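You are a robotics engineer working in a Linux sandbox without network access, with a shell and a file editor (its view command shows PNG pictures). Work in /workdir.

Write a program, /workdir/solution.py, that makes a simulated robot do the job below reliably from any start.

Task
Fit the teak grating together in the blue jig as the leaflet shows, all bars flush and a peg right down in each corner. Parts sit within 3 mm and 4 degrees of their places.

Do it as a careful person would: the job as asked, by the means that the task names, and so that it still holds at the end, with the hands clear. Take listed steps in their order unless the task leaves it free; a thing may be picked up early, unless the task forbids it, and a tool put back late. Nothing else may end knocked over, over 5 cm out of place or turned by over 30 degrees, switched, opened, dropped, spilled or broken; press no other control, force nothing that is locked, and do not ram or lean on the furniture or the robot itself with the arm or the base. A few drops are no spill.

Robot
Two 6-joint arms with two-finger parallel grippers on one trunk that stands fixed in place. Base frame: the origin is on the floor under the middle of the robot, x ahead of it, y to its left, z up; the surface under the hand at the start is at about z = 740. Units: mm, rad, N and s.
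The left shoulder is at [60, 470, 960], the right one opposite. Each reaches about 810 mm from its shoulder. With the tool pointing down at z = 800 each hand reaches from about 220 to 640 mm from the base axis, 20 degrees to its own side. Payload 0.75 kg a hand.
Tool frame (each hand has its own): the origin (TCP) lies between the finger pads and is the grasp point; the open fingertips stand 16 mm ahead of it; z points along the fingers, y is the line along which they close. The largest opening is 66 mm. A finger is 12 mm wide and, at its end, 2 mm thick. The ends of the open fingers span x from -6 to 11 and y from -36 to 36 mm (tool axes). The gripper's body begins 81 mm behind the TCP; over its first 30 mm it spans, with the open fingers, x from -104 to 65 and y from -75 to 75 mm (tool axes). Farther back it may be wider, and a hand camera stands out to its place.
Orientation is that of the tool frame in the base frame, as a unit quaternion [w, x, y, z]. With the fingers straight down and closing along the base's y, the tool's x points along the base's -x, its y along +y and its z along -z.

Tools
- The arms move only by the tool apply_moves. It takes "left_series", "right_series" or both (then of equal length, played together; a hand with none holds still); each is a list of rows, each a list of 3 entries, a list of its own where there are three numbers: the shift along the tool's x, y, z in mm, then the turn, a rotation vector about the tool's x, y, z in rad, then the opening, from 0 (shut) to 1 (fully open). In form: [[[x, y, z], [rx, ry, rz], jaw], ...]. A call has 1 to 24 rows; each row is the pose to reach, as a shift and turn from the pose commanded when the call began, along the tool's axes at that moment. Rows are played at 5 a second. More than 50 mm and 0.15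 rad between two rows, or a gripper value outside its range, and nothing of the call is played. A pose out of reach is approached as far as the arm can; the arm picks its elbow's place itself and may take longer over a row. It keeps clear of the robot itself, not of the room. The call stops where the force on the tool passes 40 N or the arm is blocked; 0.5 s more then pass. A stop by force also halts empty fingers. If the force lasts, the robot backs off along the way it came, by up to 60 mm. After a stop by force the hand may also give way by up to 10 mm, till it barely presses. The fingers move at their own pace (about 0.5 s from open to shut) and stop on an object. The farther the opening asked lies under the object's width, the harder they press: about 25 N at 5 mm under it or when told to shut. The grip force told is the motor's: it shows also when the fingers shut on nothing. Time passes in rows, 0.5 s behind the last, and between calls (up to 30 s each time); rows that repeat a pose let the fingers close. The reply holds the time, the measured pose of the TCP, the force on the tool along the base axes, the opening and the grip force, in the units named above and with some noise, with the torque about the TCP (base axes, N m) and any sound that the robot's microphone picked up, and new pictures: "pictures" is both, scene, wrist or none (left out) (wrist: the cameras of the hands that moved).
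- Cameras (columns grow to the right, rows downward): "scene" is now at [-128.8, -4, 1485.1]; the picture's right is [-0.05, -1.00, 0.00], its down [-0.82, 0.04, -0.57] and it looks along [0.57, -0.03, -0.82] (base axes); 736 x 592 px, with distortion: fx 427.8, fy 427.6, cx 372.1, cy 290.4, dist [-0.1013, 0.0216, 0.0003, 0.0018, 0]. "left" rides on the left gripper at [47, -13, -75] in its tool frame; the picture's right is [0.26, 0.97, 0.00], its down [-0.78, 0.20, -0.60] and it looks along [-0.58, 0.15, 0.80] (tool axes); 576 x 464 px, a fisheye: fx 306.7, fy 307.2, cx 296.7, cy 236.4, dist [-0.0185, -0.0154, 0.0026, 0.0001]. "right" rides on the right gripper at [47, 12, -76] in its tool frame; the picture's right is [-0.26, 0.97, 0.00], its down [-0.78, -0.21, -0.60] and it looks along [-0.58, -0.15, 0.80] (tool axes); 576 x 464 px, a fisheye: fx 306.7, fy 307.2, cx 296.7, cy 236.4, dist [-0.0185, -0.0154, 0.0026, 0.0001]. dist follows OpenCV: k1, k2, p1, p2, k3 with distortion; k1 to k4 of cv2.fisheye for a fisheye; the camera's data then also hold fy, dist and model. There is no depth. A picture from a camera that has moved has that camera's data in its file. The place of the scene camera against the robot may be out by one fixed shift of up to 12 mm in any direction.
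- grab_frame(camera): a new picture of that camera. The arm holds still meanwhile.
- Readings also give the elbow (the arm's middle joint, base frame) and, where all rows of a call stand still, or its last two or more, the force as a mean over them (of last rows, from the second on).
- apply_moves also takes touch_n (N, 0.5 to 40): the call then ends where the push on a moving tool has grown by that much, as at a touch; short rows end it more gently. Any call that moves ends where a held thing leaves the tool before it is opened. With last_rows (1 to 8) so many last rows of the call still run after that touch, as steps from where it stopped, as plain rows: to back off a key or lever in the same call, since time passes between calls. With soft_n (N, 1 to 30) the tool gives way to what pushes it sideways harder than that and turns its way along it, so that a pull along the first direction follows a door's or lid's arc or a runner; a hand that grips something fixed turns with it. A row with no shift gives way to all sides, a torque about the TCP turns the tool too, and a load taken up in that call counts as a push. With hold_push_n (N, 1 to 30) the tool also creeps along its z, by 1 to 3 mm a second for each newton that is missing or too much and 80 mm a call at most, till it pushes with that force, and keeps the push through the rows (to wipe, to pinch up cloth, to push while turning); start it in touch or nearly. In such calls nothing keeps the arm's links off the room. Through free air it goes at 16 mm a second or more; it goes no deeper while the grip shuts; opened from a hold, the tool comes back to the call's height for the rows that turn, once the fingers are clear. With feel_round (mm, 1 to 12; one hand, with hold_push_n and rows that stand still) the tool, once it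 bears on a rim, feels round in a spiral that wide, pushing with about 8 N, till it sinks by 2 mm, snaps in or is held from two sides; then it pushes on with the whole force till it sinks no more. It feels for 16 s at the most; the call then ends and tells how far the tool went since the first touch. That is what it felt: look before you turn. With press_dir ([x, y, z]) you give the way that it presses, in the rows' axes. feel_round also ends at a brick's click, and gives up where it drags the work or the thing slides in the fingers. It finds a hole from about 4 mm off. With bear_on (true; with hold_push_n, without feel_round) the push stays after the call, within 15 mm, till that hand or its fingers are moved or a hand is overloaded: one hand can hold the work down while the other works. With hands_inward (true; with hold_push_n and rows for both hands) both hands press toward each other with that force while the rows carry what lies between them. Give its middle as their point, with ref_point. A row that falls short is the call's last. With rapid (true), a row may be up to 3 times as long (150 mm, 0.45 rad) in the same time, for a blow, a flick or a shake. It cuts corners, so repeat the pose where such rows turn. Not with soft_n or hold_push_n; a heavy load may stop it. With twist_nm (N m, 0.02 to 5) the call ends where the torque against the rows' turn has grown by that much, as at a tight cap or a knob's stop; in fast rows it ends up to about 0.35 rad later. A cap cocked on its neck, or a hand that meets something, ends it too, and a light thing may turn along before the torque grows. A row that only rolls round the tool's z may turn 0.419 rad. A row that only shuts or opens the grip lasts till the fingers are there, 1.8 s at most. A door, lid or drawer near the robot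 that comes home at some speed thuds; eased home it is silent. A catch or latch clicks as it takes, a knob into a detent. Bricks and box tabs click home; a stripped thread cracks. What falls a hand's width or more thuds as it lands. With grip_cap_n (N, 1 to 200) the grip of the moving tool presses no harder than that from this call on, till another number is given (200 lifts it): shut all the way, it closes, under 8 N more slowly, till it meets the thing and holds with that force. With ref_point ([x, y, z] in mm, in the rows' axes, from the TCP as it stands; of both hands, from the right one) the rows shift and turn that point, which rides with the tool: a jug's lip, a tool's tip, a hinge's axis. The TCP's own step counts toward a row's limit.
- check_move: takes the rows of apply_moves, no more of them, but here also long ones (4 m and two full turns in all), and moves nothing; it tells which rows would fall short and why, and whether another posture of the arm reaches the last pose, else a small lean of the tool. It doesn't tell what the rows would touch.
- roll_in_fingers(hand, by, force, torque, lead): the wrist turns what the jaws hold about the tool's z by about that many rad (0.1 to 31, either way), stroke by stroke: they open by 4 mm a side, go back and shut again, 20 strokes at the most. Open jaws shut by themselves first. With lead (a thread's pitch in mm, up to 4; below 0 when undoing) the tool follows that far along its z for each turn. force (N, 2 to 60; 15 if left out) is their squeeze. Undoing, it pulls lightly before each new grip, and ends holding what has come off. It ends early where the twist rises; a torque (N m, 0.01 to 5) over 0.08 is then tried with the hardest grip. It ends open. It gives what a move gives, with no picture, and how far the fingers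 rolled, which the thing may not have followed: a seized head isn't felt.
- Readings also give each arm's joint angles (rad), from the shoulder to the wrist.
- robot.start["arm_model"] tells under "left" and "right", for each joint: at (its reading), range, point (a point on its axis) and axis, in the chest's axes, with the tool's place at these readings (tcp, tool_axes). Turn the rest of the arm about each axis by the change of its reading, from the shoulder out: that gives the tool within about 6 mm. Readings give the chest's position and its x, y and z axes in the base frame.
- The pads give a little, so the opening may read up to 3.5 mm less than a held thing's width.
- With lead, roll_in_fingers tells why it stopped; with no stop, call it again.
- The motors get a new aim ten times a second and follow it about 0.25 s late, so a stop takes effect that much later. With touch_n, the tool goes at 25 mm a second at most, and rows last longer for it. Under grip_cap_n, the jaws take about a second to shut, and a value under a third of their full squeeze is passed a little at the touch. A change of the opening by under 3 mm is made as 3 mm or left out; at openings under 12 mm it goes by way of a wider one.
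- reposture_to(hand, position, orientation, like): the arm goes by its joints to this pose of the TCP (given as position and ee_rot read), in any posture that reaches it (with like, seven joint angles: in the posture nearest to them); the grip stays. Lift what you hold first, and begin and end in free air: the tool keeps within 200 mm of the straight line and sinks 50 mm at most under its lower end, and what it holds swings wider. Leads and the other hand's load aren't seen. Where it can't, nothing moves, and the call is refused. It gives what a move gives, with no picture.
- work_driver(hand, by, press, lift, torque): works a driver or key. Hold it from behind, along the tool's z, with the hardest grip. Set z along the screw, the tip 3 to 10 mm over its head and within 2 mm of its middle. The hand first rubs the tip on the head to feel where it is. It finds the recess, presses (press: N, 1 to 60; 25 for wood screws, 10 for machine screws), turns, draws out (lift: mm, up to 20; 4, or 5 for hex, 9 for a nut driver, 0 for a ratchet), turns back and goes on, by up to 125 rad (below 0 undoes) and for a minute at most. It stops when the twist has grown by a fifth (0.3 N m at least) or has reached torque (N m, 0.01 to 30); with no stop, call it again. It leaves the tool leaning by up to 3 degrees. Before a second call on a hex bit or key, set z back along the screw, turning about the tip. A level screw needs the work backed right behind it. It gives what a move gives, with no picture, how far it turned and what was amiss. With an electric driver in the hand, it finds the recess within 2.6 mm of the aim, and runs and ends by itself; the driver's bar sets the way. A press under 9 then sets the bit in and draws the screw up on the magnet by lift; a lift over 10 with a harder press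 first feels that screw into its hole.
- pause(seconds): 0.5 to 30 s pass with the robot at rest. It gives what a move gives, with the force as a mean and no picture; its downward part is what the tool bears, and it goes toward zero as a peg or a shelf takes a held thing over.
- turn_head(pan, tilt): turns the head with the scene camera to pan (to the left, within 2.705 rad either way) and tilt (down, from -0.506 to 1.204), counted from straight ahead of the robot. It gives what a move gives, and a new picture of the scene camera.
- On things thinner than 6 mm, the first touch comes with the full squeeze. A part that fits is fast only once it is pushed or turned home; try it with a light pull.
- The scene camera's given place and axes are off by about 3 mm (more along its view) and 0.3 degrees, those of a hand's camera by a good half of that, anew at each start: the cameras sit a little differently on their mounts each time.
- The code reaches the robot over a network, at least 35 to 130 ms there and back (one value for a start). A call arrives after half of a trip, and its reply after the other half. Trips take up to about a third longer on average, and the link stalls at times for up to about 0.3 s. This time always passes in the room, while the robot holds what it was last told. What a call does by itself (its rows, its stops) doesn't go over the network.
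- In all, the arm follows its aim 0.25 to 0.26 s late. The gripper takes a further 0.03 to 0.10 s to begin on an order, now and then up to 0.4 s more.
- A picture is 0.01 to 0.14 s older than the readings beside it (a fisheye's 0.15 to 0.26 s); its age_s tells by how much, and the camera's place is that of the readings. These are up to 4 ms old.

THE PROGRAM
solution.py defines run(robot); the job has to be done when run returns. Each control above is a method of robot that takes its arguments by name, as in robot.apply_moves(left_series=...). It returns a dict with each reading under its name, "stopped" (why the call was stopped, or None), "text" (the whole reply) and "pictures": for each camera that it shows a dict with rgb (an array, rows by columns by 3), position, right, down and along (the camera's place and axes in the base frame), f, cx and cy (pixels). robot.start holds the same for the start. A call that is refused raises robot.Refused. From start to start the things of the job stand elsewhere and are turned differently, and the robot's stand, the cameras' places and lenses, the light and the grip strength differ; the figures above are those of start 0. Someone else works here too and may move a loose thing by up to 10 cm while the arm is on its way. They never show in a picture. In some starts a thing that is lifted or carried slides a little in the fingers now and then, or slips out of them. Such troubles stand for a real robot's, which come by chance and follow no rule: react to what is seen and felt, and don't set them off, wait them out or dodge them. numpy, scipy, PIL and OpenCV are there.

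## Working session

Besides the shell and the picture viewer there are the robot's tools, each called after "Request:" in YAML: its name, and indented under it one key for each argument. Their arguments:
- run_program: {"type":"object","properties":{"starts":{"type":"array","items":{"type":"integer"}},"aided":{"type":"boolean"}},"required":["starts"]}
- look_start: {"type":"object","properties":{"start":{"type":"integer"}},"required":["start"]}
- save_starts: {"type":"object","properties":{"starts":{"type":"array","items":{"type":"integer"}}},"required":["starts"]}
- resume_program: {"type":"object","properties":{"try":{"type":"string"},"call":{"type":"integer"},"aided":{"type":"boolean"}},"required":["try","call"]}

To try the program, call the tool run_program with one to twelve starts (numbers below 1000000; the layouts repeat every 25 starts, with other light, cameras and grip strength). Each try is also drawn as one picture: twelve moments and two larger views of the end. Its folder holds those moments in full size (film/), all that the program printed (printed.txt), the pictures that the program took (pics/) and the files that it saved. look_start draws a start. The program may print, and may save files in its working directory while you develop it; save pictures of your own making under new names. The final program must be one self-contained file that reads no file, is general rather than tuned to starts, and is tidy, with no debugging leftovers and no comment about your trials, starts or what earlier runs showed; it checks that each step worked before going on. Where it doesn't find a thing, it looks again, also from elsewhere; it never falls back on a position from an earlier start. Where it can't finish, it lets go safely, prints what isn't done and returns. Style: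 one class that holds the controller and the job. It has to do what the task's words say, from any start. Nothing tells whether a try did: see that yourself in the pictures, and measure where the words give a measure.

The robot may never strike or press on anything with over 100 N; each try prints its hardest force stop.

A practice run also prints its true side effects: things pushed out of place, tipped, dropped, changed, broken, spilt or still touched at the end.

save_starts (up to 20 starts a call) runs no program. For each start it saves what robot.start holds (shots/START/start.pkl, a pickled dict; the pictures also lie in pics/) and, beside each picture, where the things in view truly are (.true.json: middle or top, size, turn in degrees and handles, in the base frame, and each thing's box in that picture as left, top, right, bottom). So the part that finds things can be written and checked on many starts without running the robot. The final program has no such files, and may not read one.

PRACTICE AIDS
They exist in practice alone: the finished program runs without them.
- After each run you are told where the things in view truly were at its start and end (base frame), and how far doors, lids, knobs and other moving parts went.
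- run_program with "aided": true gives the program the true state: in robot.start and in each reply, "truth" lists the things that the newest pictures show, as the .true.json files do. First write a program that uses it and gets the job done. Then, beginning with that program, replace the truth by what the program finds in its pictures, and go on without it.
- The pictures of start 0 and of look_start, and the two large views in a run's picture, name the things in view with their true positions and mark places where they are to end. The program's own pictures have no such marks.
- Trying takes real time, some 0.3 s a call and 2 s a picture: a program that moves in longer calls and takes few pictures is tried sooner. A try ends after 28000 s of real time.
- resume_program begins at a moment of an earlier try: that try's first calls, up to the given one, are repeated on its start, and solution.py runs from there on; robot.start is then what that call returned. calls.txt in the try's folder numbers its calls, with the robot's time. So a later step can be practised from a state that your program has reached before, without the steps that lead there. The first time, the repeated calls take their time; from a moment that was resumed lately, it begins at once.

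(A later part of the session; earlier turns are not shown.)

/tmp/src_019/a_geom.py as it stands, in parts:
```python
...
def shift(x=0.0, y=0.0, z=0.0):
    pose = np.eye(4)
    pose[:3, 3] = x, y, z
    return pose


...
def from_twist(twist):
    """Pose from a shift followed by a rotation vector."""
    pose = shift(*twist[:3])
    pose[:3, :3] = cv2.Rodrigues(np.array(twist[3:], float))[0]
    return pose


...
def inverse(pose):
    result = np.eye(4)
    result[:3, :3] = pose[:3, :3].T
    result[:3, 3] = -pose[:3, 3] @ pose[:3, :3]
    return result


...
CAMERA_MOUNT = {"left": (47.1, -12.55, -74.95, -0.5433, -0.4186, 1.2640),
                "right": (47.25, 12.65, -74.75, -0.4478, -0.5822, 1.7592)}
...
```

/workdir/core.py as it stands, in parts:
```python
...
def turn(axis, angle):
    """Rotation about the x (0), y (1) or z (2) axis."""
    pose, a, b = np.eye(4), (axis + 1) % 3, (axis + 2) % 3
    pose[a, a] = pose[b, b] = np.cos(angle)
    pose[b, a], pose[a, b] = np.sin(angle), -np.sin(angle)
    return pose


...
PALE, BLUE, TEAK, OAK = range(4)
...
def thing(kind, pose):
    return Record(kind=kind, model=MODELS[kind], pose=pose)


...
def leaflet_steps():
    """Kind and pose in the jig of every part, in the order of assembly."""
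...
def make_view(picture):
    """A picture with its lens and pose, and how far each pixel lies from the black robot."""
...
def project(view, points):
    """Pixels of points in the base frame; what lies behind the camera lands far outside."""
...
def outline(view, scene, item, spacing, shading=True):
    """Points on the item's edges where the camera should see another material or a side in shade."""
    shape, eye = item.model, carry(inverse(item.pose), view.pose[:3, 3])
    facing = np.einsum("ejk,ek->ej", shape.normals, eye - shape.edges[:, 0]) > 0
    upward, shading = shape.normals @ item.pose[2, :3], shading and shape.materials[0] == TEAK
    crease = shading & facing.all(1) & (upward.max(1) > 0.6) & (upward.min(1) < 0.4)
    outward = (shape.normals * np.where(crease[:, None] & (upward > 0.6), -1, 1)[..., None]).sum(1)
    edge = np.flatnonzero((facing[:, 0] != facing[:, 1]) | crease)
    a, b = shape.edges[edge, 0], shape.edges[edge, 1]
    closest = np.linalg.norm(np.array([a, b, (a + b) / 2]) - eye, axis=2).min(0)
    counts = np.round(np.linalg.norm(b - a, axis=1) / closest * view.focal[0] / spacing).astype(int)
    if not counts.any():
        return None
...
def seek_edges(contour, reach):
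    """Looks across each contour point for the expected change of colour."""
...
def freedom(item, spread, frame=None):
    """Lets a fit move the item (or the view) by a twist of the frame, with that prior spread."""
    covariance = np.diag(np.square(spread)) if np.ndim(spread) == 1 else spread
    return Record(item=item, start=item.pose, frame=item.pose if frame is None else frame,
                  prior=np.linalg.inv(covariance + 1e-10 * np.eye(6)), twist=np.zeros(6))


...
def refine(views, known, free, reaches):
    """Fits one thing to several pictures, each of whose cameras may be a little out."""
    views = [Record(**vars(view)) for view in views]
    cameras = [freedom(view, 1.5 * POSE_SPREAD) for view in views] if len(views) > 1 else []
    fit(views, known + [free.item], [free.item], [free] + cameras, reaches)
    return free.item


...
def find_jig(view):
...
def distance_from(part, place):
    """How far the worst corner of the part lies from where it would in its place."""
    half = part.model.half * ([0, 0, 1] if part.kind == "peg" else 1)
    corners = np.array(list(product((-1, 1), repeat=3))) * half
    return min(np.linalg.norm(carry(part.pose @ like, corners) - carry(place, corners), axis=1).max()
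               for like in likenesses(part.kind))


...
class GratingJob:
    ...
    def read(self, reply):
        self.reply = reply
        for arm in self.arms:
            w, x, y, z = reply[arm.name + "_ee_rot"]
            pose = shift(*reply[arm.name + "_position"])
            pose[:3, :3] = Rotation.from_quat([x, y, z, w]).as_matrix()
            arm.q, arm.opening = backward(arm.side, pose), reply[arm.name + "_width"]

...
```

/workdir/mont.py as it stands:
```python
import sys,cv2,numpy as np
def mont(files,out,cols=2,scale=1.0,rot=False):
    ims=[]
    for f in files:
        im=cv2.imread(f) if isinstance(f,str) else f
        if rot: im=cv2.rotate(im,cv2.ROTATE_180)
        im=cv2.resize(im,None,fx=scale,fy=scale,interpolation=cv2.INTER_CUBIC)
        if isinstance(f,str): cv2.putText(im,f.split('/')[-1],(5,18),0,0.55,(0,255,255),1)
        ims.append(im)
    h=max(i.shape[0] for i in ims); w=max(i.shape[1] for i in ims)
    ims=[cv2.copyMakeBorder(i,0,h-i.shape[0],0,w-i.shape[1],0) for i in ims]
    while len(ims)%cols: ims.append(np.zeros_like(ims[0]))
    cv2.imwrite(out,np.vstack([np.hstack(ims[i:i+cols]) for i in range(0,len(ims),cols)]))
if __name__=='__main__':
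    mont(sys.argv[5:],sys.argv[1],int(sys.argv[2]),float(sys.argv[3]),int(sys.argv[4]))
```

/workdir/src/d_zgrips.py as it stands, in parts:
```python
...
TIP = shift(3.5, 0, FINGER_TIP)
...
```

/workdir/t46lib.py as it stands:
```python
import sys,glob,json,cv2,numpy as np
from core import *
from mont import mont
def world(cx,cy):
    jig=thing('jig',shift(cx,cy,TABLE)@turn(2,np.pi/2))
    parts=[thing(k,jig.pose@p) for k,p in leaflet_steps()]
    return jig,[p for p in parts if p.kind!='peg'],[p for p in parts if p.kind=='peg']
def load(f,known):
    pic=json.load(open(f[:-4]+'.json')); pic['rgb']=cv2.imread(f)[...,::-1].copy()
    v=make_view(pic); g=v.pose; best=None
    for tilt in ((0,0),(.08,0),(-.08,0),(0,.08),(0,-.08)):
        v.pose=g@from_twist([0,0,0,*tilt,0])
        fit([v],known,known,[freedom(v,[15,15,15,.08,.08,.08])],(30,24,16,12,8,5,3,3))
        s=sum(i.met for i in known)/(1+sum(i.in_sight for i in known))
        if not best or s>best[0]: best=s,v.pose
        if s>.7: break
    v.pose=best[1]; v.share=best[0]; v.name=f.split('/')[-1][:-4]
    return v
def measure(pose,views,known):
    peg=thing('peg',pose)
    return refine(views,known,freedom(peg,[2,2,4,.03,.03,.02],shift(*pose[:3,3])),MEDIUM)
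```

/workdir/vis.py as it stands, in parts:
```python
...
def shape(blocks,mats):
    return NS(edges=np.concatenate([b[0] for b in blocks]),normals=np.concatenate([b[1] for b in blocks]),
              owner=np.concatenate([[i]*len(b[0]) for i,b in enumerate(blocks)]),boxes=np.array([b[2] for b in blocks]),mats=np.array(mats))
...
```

```bash
cd /workdir && cat >> t46lib.py <<'EOF'
def crop(v,peg,known,half=30,k=7):
    c=outline(v,known+[peg],peg,4); u,w=project(v,peg.pose[:3,3]+[0,0,10]).astype(int)
    im=cv2.copyMakeBorder(v.rgb[...,::-1].astype(np.uint8),half,half,half,half,0)[w:w+2*half,u:u+2*half]
    im=cv2.resize(im,None,fx=k,fy=k,interpolation=cv2.INTER_CUBIC)
    if c:
        seek_edges(c,3)
        for p,s,f in zip(c.pixel,c.seen,c.found):
            e=np.linalg.norm(s-p)
            cv2.circle(im,tuple(((p-[u-half,w-half]+.5)*k).astype(int).tolist()),3,(0,255,0) if f and e<1.3 else (0,255,255) if f else (0,0,255),-1)
    cv2.putText(im,v.name,(5,18),0,.6,(255,0,0),2)
    return im
EOF
cat > t46.py <<'EOF'
from t46lib import *
jig,bars,pegs=world(565,90); known=[jig]+bars
place=min(pegs,key=lambda p:np.linalg.norm(p.pose[:2,3]-[646,-41])).pose
place2=min(pegs,key=lambda p:np.linalg.norm(p.pose[:2,3]-[646,221])).pose
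R='runs/044_start48133/pics/'
ims=[]
for n,pl in [(f'{n}_right',place) for n in (570,571,573,579,580)]+[(f'{n}_left',place2) for n in (547,548,550)]:
    v=load(R+n+'.png',known); p=measure(pl,[v],known); ims.append(crop(v,p,known)); print(n,p.met,p.in_sight)
mont(ims,'v/m1.jpg',4)
EOF
python t46.py; sed -n 1,100p src/b_parts.py
```

```text
570_right 10 24
571_right 6 13
573_right 5 8
579_right 6 14
580_right 0 6
547_left 22 23
548_left 15 20
550_left 18 19
# ---------------------------------------------------------------------------- the parts

TABLE, PLATE, BAR_HEIGHT, PEG_LENGTH, PEG_RADIUS = 740.0, 12.0, 20.0, 30.0, 5.0
PALE, BLUE, TEAK, OAK = range(4)
# log(red / green) and log(blue / green) of each material
CHROMA = np.array([[0.06, -0.21], [-0.26, 0.28], [0.45, -0.36], [0.2, -0.42]])
SHADE = 0.6  # log of how much brighter a top is than a side


def solid(rings):
    """Edges of a convex solid through stacked rings of corners, with their faces' normals."""
    corners, n, top = np.concatenate(rings).astype(float), len(rings[0]), len(rings) - 1
    faces = [list(range(n))[::-1], list(range(top * n, top * n + n))]
    faces += [[k + i, k + (i + 1) % n, k + n + (i + 1) % n, k + n + i]
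              for k in range(0, top * n, n) for i in range(n)]
    sides = {}
    for face in faces:
        a, b, c, d = corners[face[:4]]
        for edge in zip(face, face[1:] + face[:1]):
            sides.setdefault(tuple(sorted(edge)), []).append(unit(np.cross(c - a, d - b)))
    return corners[np.array(list(sides))], np.array(list(sides.values()))


def block(centre, half, bottom, top, chamfer=(0.0, 0.0)):
    def ring(z, inset):
        return [[*(np.add(centre, np.subtract(half, inset) * corner)), z]
                for corner in ((-1, -1), (1, -1), (1, 1), (-1, 1))]
    return solid([ring(bottom, 0), ring(top - max(*chamfer, 0.5), 0), ring(top, chamfer)])


def model(solids, materials, axes=np.eye(3)):
    """A part made of solids; each is also bounded by slabs along the axes, for ray casting."""
    spans = [edges.reshape(-1, 3) @ axes.T for edges, _ in solids]
    return Record(edges=np.concatenate([edges for edges, _ in solids]),
                  normals=np.concatenate([normals for _, normals in solids]),
                  edge_material=np.repeat(materials, [len(edges) for edges, _ in solids]),
                  materials=np.array(materials), axes=axes,
                  slabs=np.array([[span.min(0), span.max(0)] for span in spans]))


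def jig_model():
    """The plate, long along x, with its fences and guide blocks, and the peg rack before it."""
    guides = [((154.3 * s, 0), (8, 96)) for s in (-1, 1)]
    guides += [((100 * s, 104.3 * t), (25, 8)) for s in (-1, 1) for t in (-1, 1)]
    guides += [((100 * s, 50 * t), (11, 15.7)) for s in (-1, 1) for t in (-1, 0, 1)]
    solids = [block((0, 0), (166, 116), 0, PLATE), block((0, 168), (100, 14), 0, PLATE)]
    solids += [block(*guide, PLATE, PLATE + 8, (2, 2)) for guide in guides]
    return model(solids, [BLUE] + [PALE] * (len(solids) - 1))


def bar_model(length, width):
    """Along x. Long bars have their teeth up, short ones down."""
    reach, up = (100, 1) if length > 200 else (50, -1)
    solids = [block((0, 0), (length / 2, width / 2), -BAR_HEIGHT / 2, 0)]
    solids += [block((x, 0), (15.6, width / 2), 0, BAR_HEIGHT / 2, (1.3, 0))
               for x in range(-reach, reach + 1, 50)]
    flip = np.array([1, up, up])
    bar = model([(edges * flip, normals * flip) for edges, normals in solids], [TEAK] * len(solids))
    bar.half = np.array([length, width, BAR_HEIGHT]) / 2
    return bar


def peg_model():
    """Along z."""
    angles = np.arange(16) * np.pi / 8
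    around = np.c_[np.cos(angles), np.sin(angles), 0 * angles]
    rings = [around * (PEG_RADIUS - inset) + [0, 0, end * (PEG_LENGTH / 2 - back)]
             for end, inset, back in ((-1, 1, 0), (-1, 0, 1), (1, 0, 1), (1, 1, 0))]
    peg = model([solid(rings)], [OAK], np.r_[around[:8], [[0, 0, 1]]])
    peg.half = np.array([PEG_RADIUS, PEG_RADIUS, PEG_LENGTH / 2])
    return peg


MODELS = {"jig": jig_model(), "peg": peg_model(),
          "long frame rail": bar_model(292, 30), "long bearer": bar_model(292, 18),
          "short frame rail": bar_model(192, 30), "cross slat": bar_model(192, 18)}
BARS = [kind for kind in MODELS if kind not in ("jig", "peg")]


def thing(kind, pose):
    return Record(kind=kind, model=MODELS[kind], pose=pose)


def lying(kind, plane, roll):
    """Pose of a bar that lies on the plane, rolled from upright by so many quarter turns."""
    rolled = turn(0, roll * np.pi / 2)
    return plane @ shift(z=abs(rolled[2, :3]) @ MODELS[kind].half) @ rolled


def leaflet_steps():
    """Kind and pose in the jig of every part, in the order of assembly."""
    level, across = PLATE + BAR_HEIGHT / 2, turn(2, np.pi / 2)
    steps = [("long frame rail", shift(0, y, level)) for y in (-81, 81)]
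    steps += [("long bearer", shift(0, y, level)) for y in (-25, 25)]
    steps += [("short frame rail", shift(x, 0, level) @ across) for x in (131, -131)]
    steps += [("cross slat", shift(x, 0, level) @ across) for x in (75, 25, -25, -75)]
    return steps + [("peg", shift(x, y, PLATE + PEG_LENGTH / 2))
                    for y in (-81, 81) for x in (131, -131)]
```

View /workdir/v/m1.jpg

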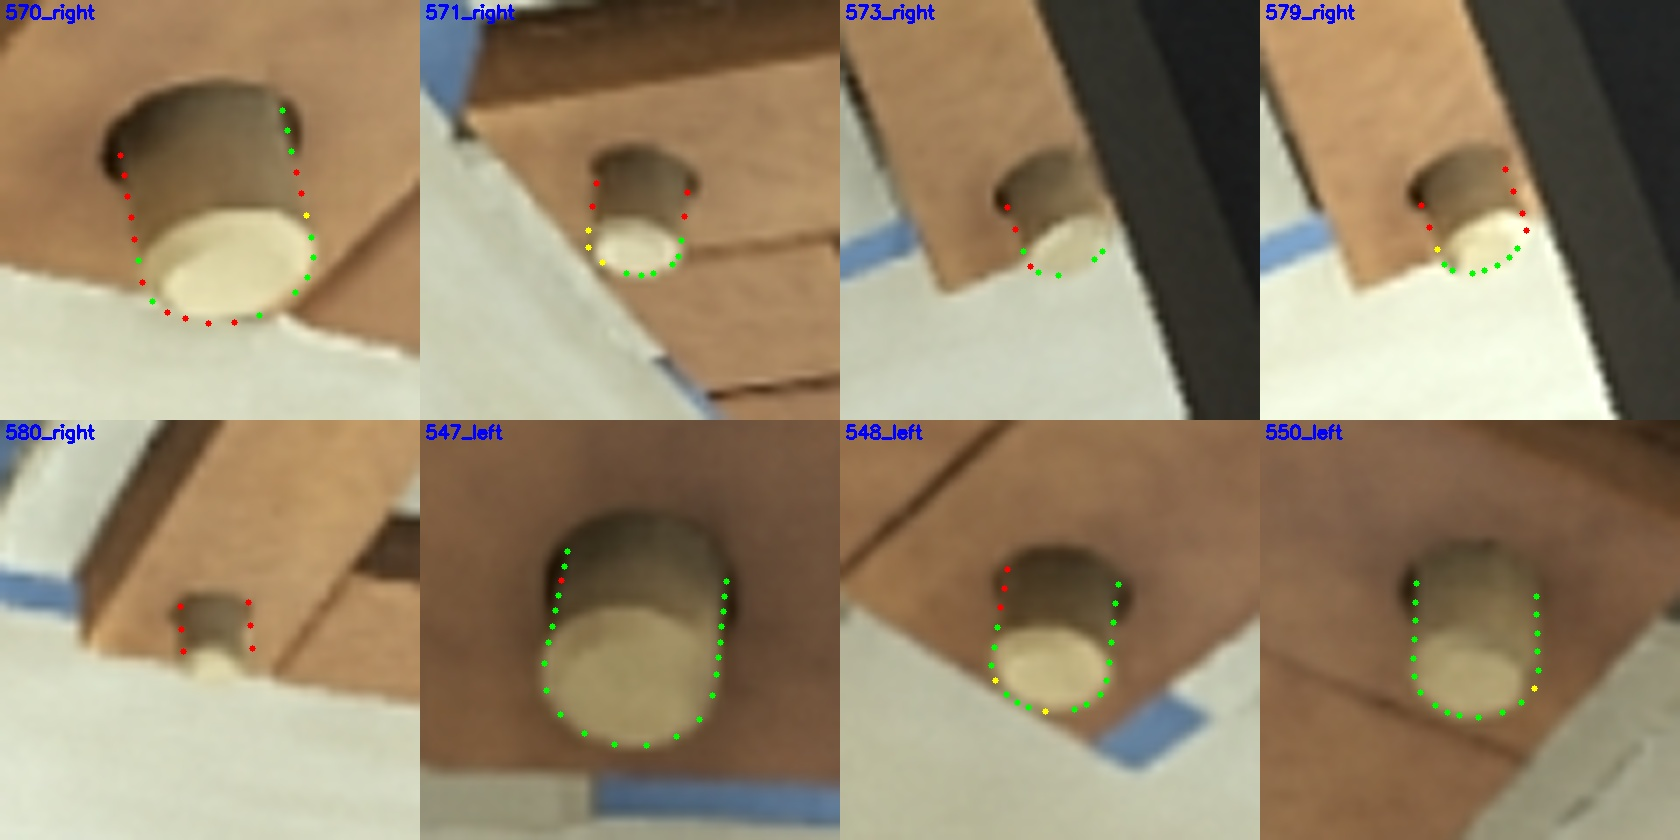

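```bash
cd /workdir && ls -d runs/0{37,38,39,40,41,43,44}_start* | wc -l; grep -n "CAMERA_MOUNT\|^TIP\|FINGER_TIP" src/a_geom.py src/d_zgrips.py | head; cat > t47.py <<'EOF'
import sys,pickle
from t46lib import *
runs=sorted(r for p in ('037','038','039','040','041','043','044') for r in glob.glob(f'runs/{p}_start*'))
runs=runs[int(sys.argv[1])::2]; out={}
num=lambda f:int(f.split('/')[-1].split('_')[0])
for r in runs:
    sc=sorted(glob.glob(r+'/pics/*_scene.png'),key=num)
    if len(sc)<2: continue
    pic=json.load(open(sc[1][:-4]+'.json')); pic['rgb']=cv2.imread(sc[1])[...,::-1].copy(); pic.setdefault('model','pinhole')
    j=find_jig(make_view(pic))
    if not j: continue
    cx,cy=j.pose[:2,3]; jig,bars,pegs=world(cx,cy); known=[jig]+bars
    fs=sorted(glob.glob(r+'/pics/*t.png'),key=num); tcp=[]
    for f in fs:
        p=json.load(open(f[:-4]+'.json')); T=shift(*p['position']); T[:3,:3]=np.array([p['right'],p['down'],p['along']]).T
        tcp.append((T@inverse(from_twist(CAMERA_MOUNT['left' if 'left' in f else 'right']))@TIP)[:3,3])
    tcp=np.array(tcp); rec=[]
    for k,peg in enumerate(pegs):
        d=tcp-peg.pose[:3,3]
        idx=np.flatnonzero((np.hypot(d[:,0],d[:,1])<28)&(d[:,2]<40))
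        idx=idx[idx>.55*len(fs)] if '48133' not in r else idx[[num(fs[i]) in range(530,571) for i in idx]]
        if not len(idx): continue
        i=idx[-1]
        vs=[load(f,known) for f in fs[i+1:i+4]]
        rec.append((k,i,[(f,v.pose,v.share) for f,v in zip(fs[i+1:i+4],vs)]))
    out[r]=(cx,cy,rec); print(r,[(k,num(x[0][0]),[round(y[2],2) for y in x]) for k,i,x in rec if x],flush=True)
pickle.dump(out,open(f'pegset{sys.argv[1]}.pkl','wb'))
EOF
(OMP_NUM_THREADS=1 timeout 570 python t47.py 0 > t47_0.log 2>&1 &  OMP_NUM_THREADS=1 timeout 570 python t47.py 1 > t47_1.log 2>&1; wait); cut -c1-200 t47_0.log | head -12; wc -l t47_?.log; ls pegset*
```

```text
52
src/a_geom.py:78:CAMERA_MOUNT = {"left": (47.1, -12.55, -74.95, -0.5433, -0.4186, 1.2640),
src/a_geom.py:80:FULL_OPENING, FINGER_TIP = 66.0, 17.6
src/d_zgrips.py:3:TIP = shift(3.5, 0, FINGER_TIP)
src/d_zgrips.py:4:TIP_CORNER = shift(8.4, 0, FINGER_TIP)  # the lowest point of a hand that is pitched forward
src/d_zgrips.py:5:TIPPING_LEAN = 0.79  # as far as the hand's body lets it lean over the table
runs/037_start12 [(0, 435, [0.88, 0.97, 0.96]), (1, 481, [0.96, 0.93, 0.93]), (2, 503, [0.92, 0.96, 0.97]), (3, 525, [0.9, 0.95, 0.91])]
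runs/037_start14 [(0, 524, [0.91, 0.94, 0.97]), (1, 546, [0.92, 0.96, 0.89]), (2, 574, [0.94, 0.95, 0.95]), (3, 595, [0.92, 0.91, 0.95])]
runs/037_start16 [(0, 463, [0.94, 0.94, 0.97]), (1, 485, [0.87, 0.95, 0.93]), (2, 514, [0.89, 0.94, 0.95]), (3, 535, [0.94, 0.93, 0.96])]
runs/038_start18 [(0, 418, [0.87, 0.96, 0.95]), (1, 440, [0.93, 0.92, 0.92]), (2, 462, [0.94, 0.93, 0.96]), (3, 487, [0.93, 0.95, 0.96])]
runs/038_start20 [(0, 424, [0.92, 0.97, 0.96]), (1, 446, [0.91, 0.92, 0.96]), (2, 468, [0.94, 0.96, 0.96]), (3, 499, [0.88, 0.95, 0.93])]
runs/038_start22 [(0, 561, [0.87, 0.96, 0.92]), (1, 583, [0.89, 0.85, 0.93]), (2, 604, [0.89, 0.92, 0.94]), (3, 631, [0.95, 0.92, 0.93])]
runs/038_start24 [(0, 431, [0.89, 0.97, 0.94]), (1, 453, [0.92, 0.87, 0.93]), (2, 474, [0.92, 0.95, 0.94]), (3, 504, [0.9, 0.92, 0.88])]
runs/039_start7301 [(0, 403, [0.88, 0.97, 0.97]), (1, 426, [0.89, 0.89, 0.94]), (2, 450, [0.94, 0.97, 0.94]), (3, 495, [0.92, 0.93, 0.9])]
runs/039_start7303 [(0, 406, [0.9, 0.95, 0.96]), (1, 428, [0.95, 0.88, 0.92]), (2, 450, [0.93, 0.97, 0.96]), (3, 472, [0.85, 0.93, 0.93])]
runs/039_start7305 [(0, 394, [0.87, 0.92, 0.97]), (1, 420, [0.94, 0.95, 0.94]), (2, 441, [0.89, 0.95, 0.96]), (3, 467, [0.96, 0.96, 0.98])]
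runs/039_start7307 [(0, 452, [0.88, 0.93, 0.92]), (1, 476, [0.93, 0.89, 0.94]), (2, 498, [0.88, 0.94, 0.97]), (3, 526, [0.83, 0.94, 0.96])]
runs/039_start7309 [(0, 435, [0.91, 0.95, 0.96]), (1, 466, [0.92, 0.93, 0.97]), (2, 488, [0.86, 0.95, 0.92]), (3, 520, [0.93, 0.95, 0.96])]
  26 t47_0.log
  26 t47_1.log
  52 total
pegset0.pkl
pegset1.pklls: cannot access 'runs/040_start*': No such file or directory
```

```bash
cd /workdir && cat > t48.py <<'EOF'
import sys,pickle,types
import numpy as np,json,cv2
src=open('core.py').read()
def variant(*subs):
    s=src
    for a,b in subs:
        assert a in s,a
        s=s.replace(a,b)
    m=types.ModuleType('m'); exec(s,m.__dict__); return m
V={'old':variant(),
   'crease':variant(("shading and shape.materials[0] == TEAK","shading and (shape.materials[0] == TEAK or item.kind == 'peg' and abs(item.pose[2, 2]) > 0.9)"))}
data=pickle.load(open(f'pegset{sys.argv[1]}.pkl','rb')); rows=[]
for r,(cx,cy,rec) in data.items():
    for k,i,x in rec:
        if len(x)<3: continue
        m=V['old']; views=[]
        for f,pose,share in x:
            pic=json.load(open(f[:-4]+'.json')); pic['rgb']=cv2.imread(f)[...,::-1].copy()
            v=m.make_view(pic); v.pose=pose; views.append(v)
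        for name,m in V.items():
            jig=m.thing('jig',m.shift(cx,cy,740)@m.turn(2,np.pi/2)); parts=[m.thing(kk,jig.pose@p) for kk,p in m.leaflet_steps()]
            known=[jig]+parts[:10]; place=parts[10+k].pose
            def meas(pose,vs):
                p=m.thing('peg',pose); m.refine(vs,known,m.freedom(p,[2,2,4,.03,.03,.02],m.shift(*pose[:3,3])),m.MEDIUM); return p
            inward=np.sign(cx-place[0,3])
            for vn,vs in (('two',views[1:]),('three',views)):
                for tn,pose in (('pos',place),('high5',m.shift(z=-5)@place),('low6',m.shift(z=6)@place),('none',m.shift(inward*30)@place)):
                    p=meas(pose,vs); rows.append((r,k,name,vn,tn,p.met,p.in_sight,m.distance_from(p,pose),(p.pose-place)[2,3],m.distance_from(p,place)))
pickle.dump(rows,open(f'pegres{sys.argv[1]}.pkl','wb'))
EOF
grep -n "def distance_from" -A6 core.py
(OMP_NUM_THREADS=1 timeout 570 python t48.py 0 &  OMP_NUM_THREADS=1 timeout 570 python t48.py 1; wait)
cat > t49.py <<'EOF'
import pickle,numpy as np,collections
rows=sum((pickle.load(open(f'pegres{i}.pkl','rb')) for i in (0,1)),[])
G=collections.defaultdict(list)
for r in rows: G[r[2:5]].append(r)
for key,g in G.items():
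    a=np.array([x[5:] for x in g],float); met,ins,dist,dz,dp=a.T
    conv=met>np.maximum(.7*ins-5,12); ag=met/(ins+5)
    print(key,len(g),'convincing',conv.sum(),'conv&within2.5',(conv&(dist<=2.5)).sum(),'agr pct',np.percentile(ag,[0,2,10,50,90,98,100]).round(2),'dz',np.percentile(dz,[0,5,50,95,100]).round(1))
    if key[2]=='pos': print('    ',[(x[0][-7:],x[1],x[5],x[6],round(x[7],1)) for x in sorted(g,key=lambda x:x[5]/(x[6]+5))[:6]])
EOF
python t49.py
```

```text
905:def distance_from(part, place):
906-    """How far the worst corner of the part lies from where it would in its place."""
907-    half = part.model.half * ([0, 0, 1] if part.kind == "peg" else 1)
908-    corners = np.array(list(product((-1, 1), repeat=3))) * half
909-    return min(np.linalg.norm(carry(part.pose @ like, corners) - carry(place, corners), axis=1).max()
910-               for like in likenesses(part.kind))
911-
('old', 'two', 'pos') 203 convincing 201 conv&within2.5 201 agr pct [0.   0.56 0.64 0.76 0.83 0.86 0.89] dz [-0.5 -0.1  0.2  0.6  1. ]
     [('art7308', 2, 0, 9, np.float64(0.0)), ('rt48133', 1, 11, 19, np.float64(0.5)), ('rt48132', 0, 13, 20, np.float64(0.4)), ('start14', 1, 16, 25, np.float64(0.6)), ('rt48116', 1, 25, 40, np.float64(0.5)), ('art7309', 1, 13, 18, np.float64(0.2))]
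('old', 'two', 'high5') 203 convincing 140 conv&within2.5 2 agr pct [0.   0.09 0.24 0.69 0.82 0.87 0.88] dz [-5.6 -5.  -0.8 -0.   0.2]
('old', 'two', 'low6') 203 convincing 3 conv&within2.5 3 agr pct [0.   0.21 0.28 0.38 0.47 0.52 0.58] dz [3.7 4.9 6.  7.2 7.9]
('old', 'two', 'none') 203 convincing 0 conv&within2.5 0 agr pct [0.   0.   0.07 0.12 0.14 0.16 0.27] dz [-2.  -0.4  0.3  0.8  1.2]
('old', 'three', 'pos') 203 convincing 201 conv&within2.5 201 agr pct [0.   0.63 0.72 0.82 0.89 0.9  0.92] dz [-0.4 -0.2  0.2  0.6  0.8]
     [('art7308', 2, 0, 28, np.float64(0.0)), ('rt48133', 1, 18, 42, np.float64(0.7)), ('start14', 1, 31, 46, np.float64(0.4)), ('art7310', 3, 42, 63, np.float64(0.4)), ('art7308', 1, 35, 51, np.float64(0.5)), ('rt48128', 0, 29, 41, np.float64(0.6))]
('old', 'three', 'high5') 203 convincing 191 conv&within2.5 0 agr pct [0.   0.21 0.71 0.83 0.89 0.91 0.92] dz [-5.2 -2.4 -0.4  0.1  0.2]
('old', 'three', 'low6') 203 convincing 55 conv&within2.5 2 agr pct [0.05 0.28 0.36 0.48 0.84 0.89 0.91] dz [0.7 0.9 5.4 6.5 8.2]
('old', 'three', 'none') 203 convincing 0 conv&within2.5 0 agr pct [0.   0.   0.05 0.08 0.1  0.13 0.16] dz [-2.  -0.4  0.3  0.8  1.2]
('crease', 'two', 'pos') 203 convincing 202 conv&within2.5 202 agr pct [0.   0.62 0.71 0.81 0.87 0.9  0.91] dz [-0.5 -0.1  0.2  0.6  1. ]
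     [('art7308', 2, 0, 10, np.float64(0.0)), ('rt48133', 1, 22, 32, np.float64(0.5)), ('rt48128', 0, 21, 30, np.float64(0.6)), ('start21', 3, 35, 52, np.float64(0.3)), ('art7310', 3, 36, 53, np.float64(0.4)), ('rt48132', 0, 20, 27, np.float64(1.1))]
('crease', 'two', 'high5') 203 convincing 181 conv&within2.5 0 agr pct [0.   0.15 0.42 0.81 0.88 0.9  0.91] dz [-6.  -5.  -0.5  0.   0.3]
('crease', 'two', 'low6') 203 convincing 109 conv&within2.5 0 agr pct [0.   0.17 0.28 0.69 0.86 0.9  0.92] dz [0.7 0.9 1.6 6.6 7.9]
('crease', 'two', 'none') 203 convincing 0 conv&within2.5 0 agr pct [0.   0.   0.05 0.09 0.11 0.12 0.21] dz [-1.9 -0.4  0.3  0.8  1.2]
('crease', 'three', 'pos') 203 convincing 202 conv&within2.5 202 agr pct [0.08 0.66 0.77 0.86 0.91 0.93 0.94] dz [-1.3 -0.1  0.2  0.7  0.8]
     [('art7308', 2, 3, 34, np.float64(1.4)), ('rt48133', 1, 39, 62, np.float64(0.4)), ('rt48128', 0, 37, 57, np.float64(0.9)), ('art7310', 3, 56, 83, np.float64(0.4)), ('rt48132', 0, 37, 51, np.float64(0.4)), ('start14', 1, 52, 71, np.float64(0.3))]
('crease', 'three', 'high5') 203 convincing 193 conv&within2.5 0 agr pct [0.08 0.15 0.76 0.86 0.91 0.93 0.94] dz [-6.9 -1.1 -0.3  0.2  0.3]
('crease', 'three', 'low6') 203 convincing 143 conv&within2.5 0 agr pct [0.12 0.23 0.37 0.78 0.91 0.93 0.94] dz [0.5 0.7 1.2 5.9 7.3]
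('crease', 'three', 'none') 203 convincing 0 conv&within2.5 0 agr pct [0.   0.   0.04 0.06 0.07 0.1  0.12] dz [-1.9 -0.4  0.3  0.8  1.2]
```

```bash
cd /workdir && for r in runs/039_start7310 runs/043_start48117 runs/044_start48124; do echo $r; cat $r/printed.txt; ls $r/pics | grep scene.png | sort -n | tr '\n' ' '; echo; done; python - <<'EOF'
import pickle
for i in (0,1):
    for r,(cx,cy,rec) in pickle.load(open(f'pegset{i}.pkl','rb')).items():
        if r.endswith(('7310','48117')): print(r,round(cx),round(cy),[(k,[y[0].split('/')[-1] for y in x]) for k,i,x in rec])
EOF
```

```text
runs/039_start7310
Part 14: it does not lie as it was put
The grating is together.
000_scene.png 006_scene.png 501_scene.png 
runs/043_start48117
Part 12: it does not lie as it was put
The grating is together.
000_scene.png 006_scene.png 480_scene.png 
runs/044_start48124
Part 4: it is not where it was
Part 6: it slipped out of the fingers
Part 6: it does not lie as it was put
Part 6: it does not lie as it was put
Part 6: it does not lie as it was put
Part 6: it does not lie as it was put
Part 6: it does not lie as it was put
Part 6: it does not lie as it was put
Part 6: it does not lie as it was put
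The grating is together.
000_scene.png 006_scene.png 159_scene.png 262_scene.png 296_scene.png 328_scene.png 363_scene.png 394_scene.png 429_scene.png 461_scene.png 491_scene.png 
runs/039_start7310 481 -111 [(0, ['356_left.png', '357_left.png', '360_left.png']), (1, ['378_right.png', '379_right.png', '381_right.png']), (2, ['399_left.png', '400_left.png', '402_left.png']), (3, ['536_right.png', '537_right.png', '539_right.png'])]
runs/043_start48117 517 89 [(0, ['451_left.png', '452_left.png', '454_left.png']), (1, ['506_right.png', '507_right.png', '509_right.png']), (2, ['538_left.png', '539_left.png', '541_left.png']), (3, ['561_right.png', '562_right.png', '564_right.png'])]
```

```bash
cd /workdir && sel(){ ls $1/pics/*.png | awk -F'/' -v a=$2 -v b=$3 '{split($NF,x,"_"); n=x[1]+0; if(n>=a&&n<=b) print}' | sort -t/ -k4 -n; }; python mont.py v/m1.jpg 4 0.7 0 $(sel runs/039_start7310 400 500 | tail -8) $(sel runs/043_start48117 460 479 | tail -8); python mont.py v/m2.jpg 6 0.5 0 $(sel runs/044_start48124 263 330 | grep -v scene| head -36); sel runs/044_start48124 263 330 | wc -l
```

```text
38
```

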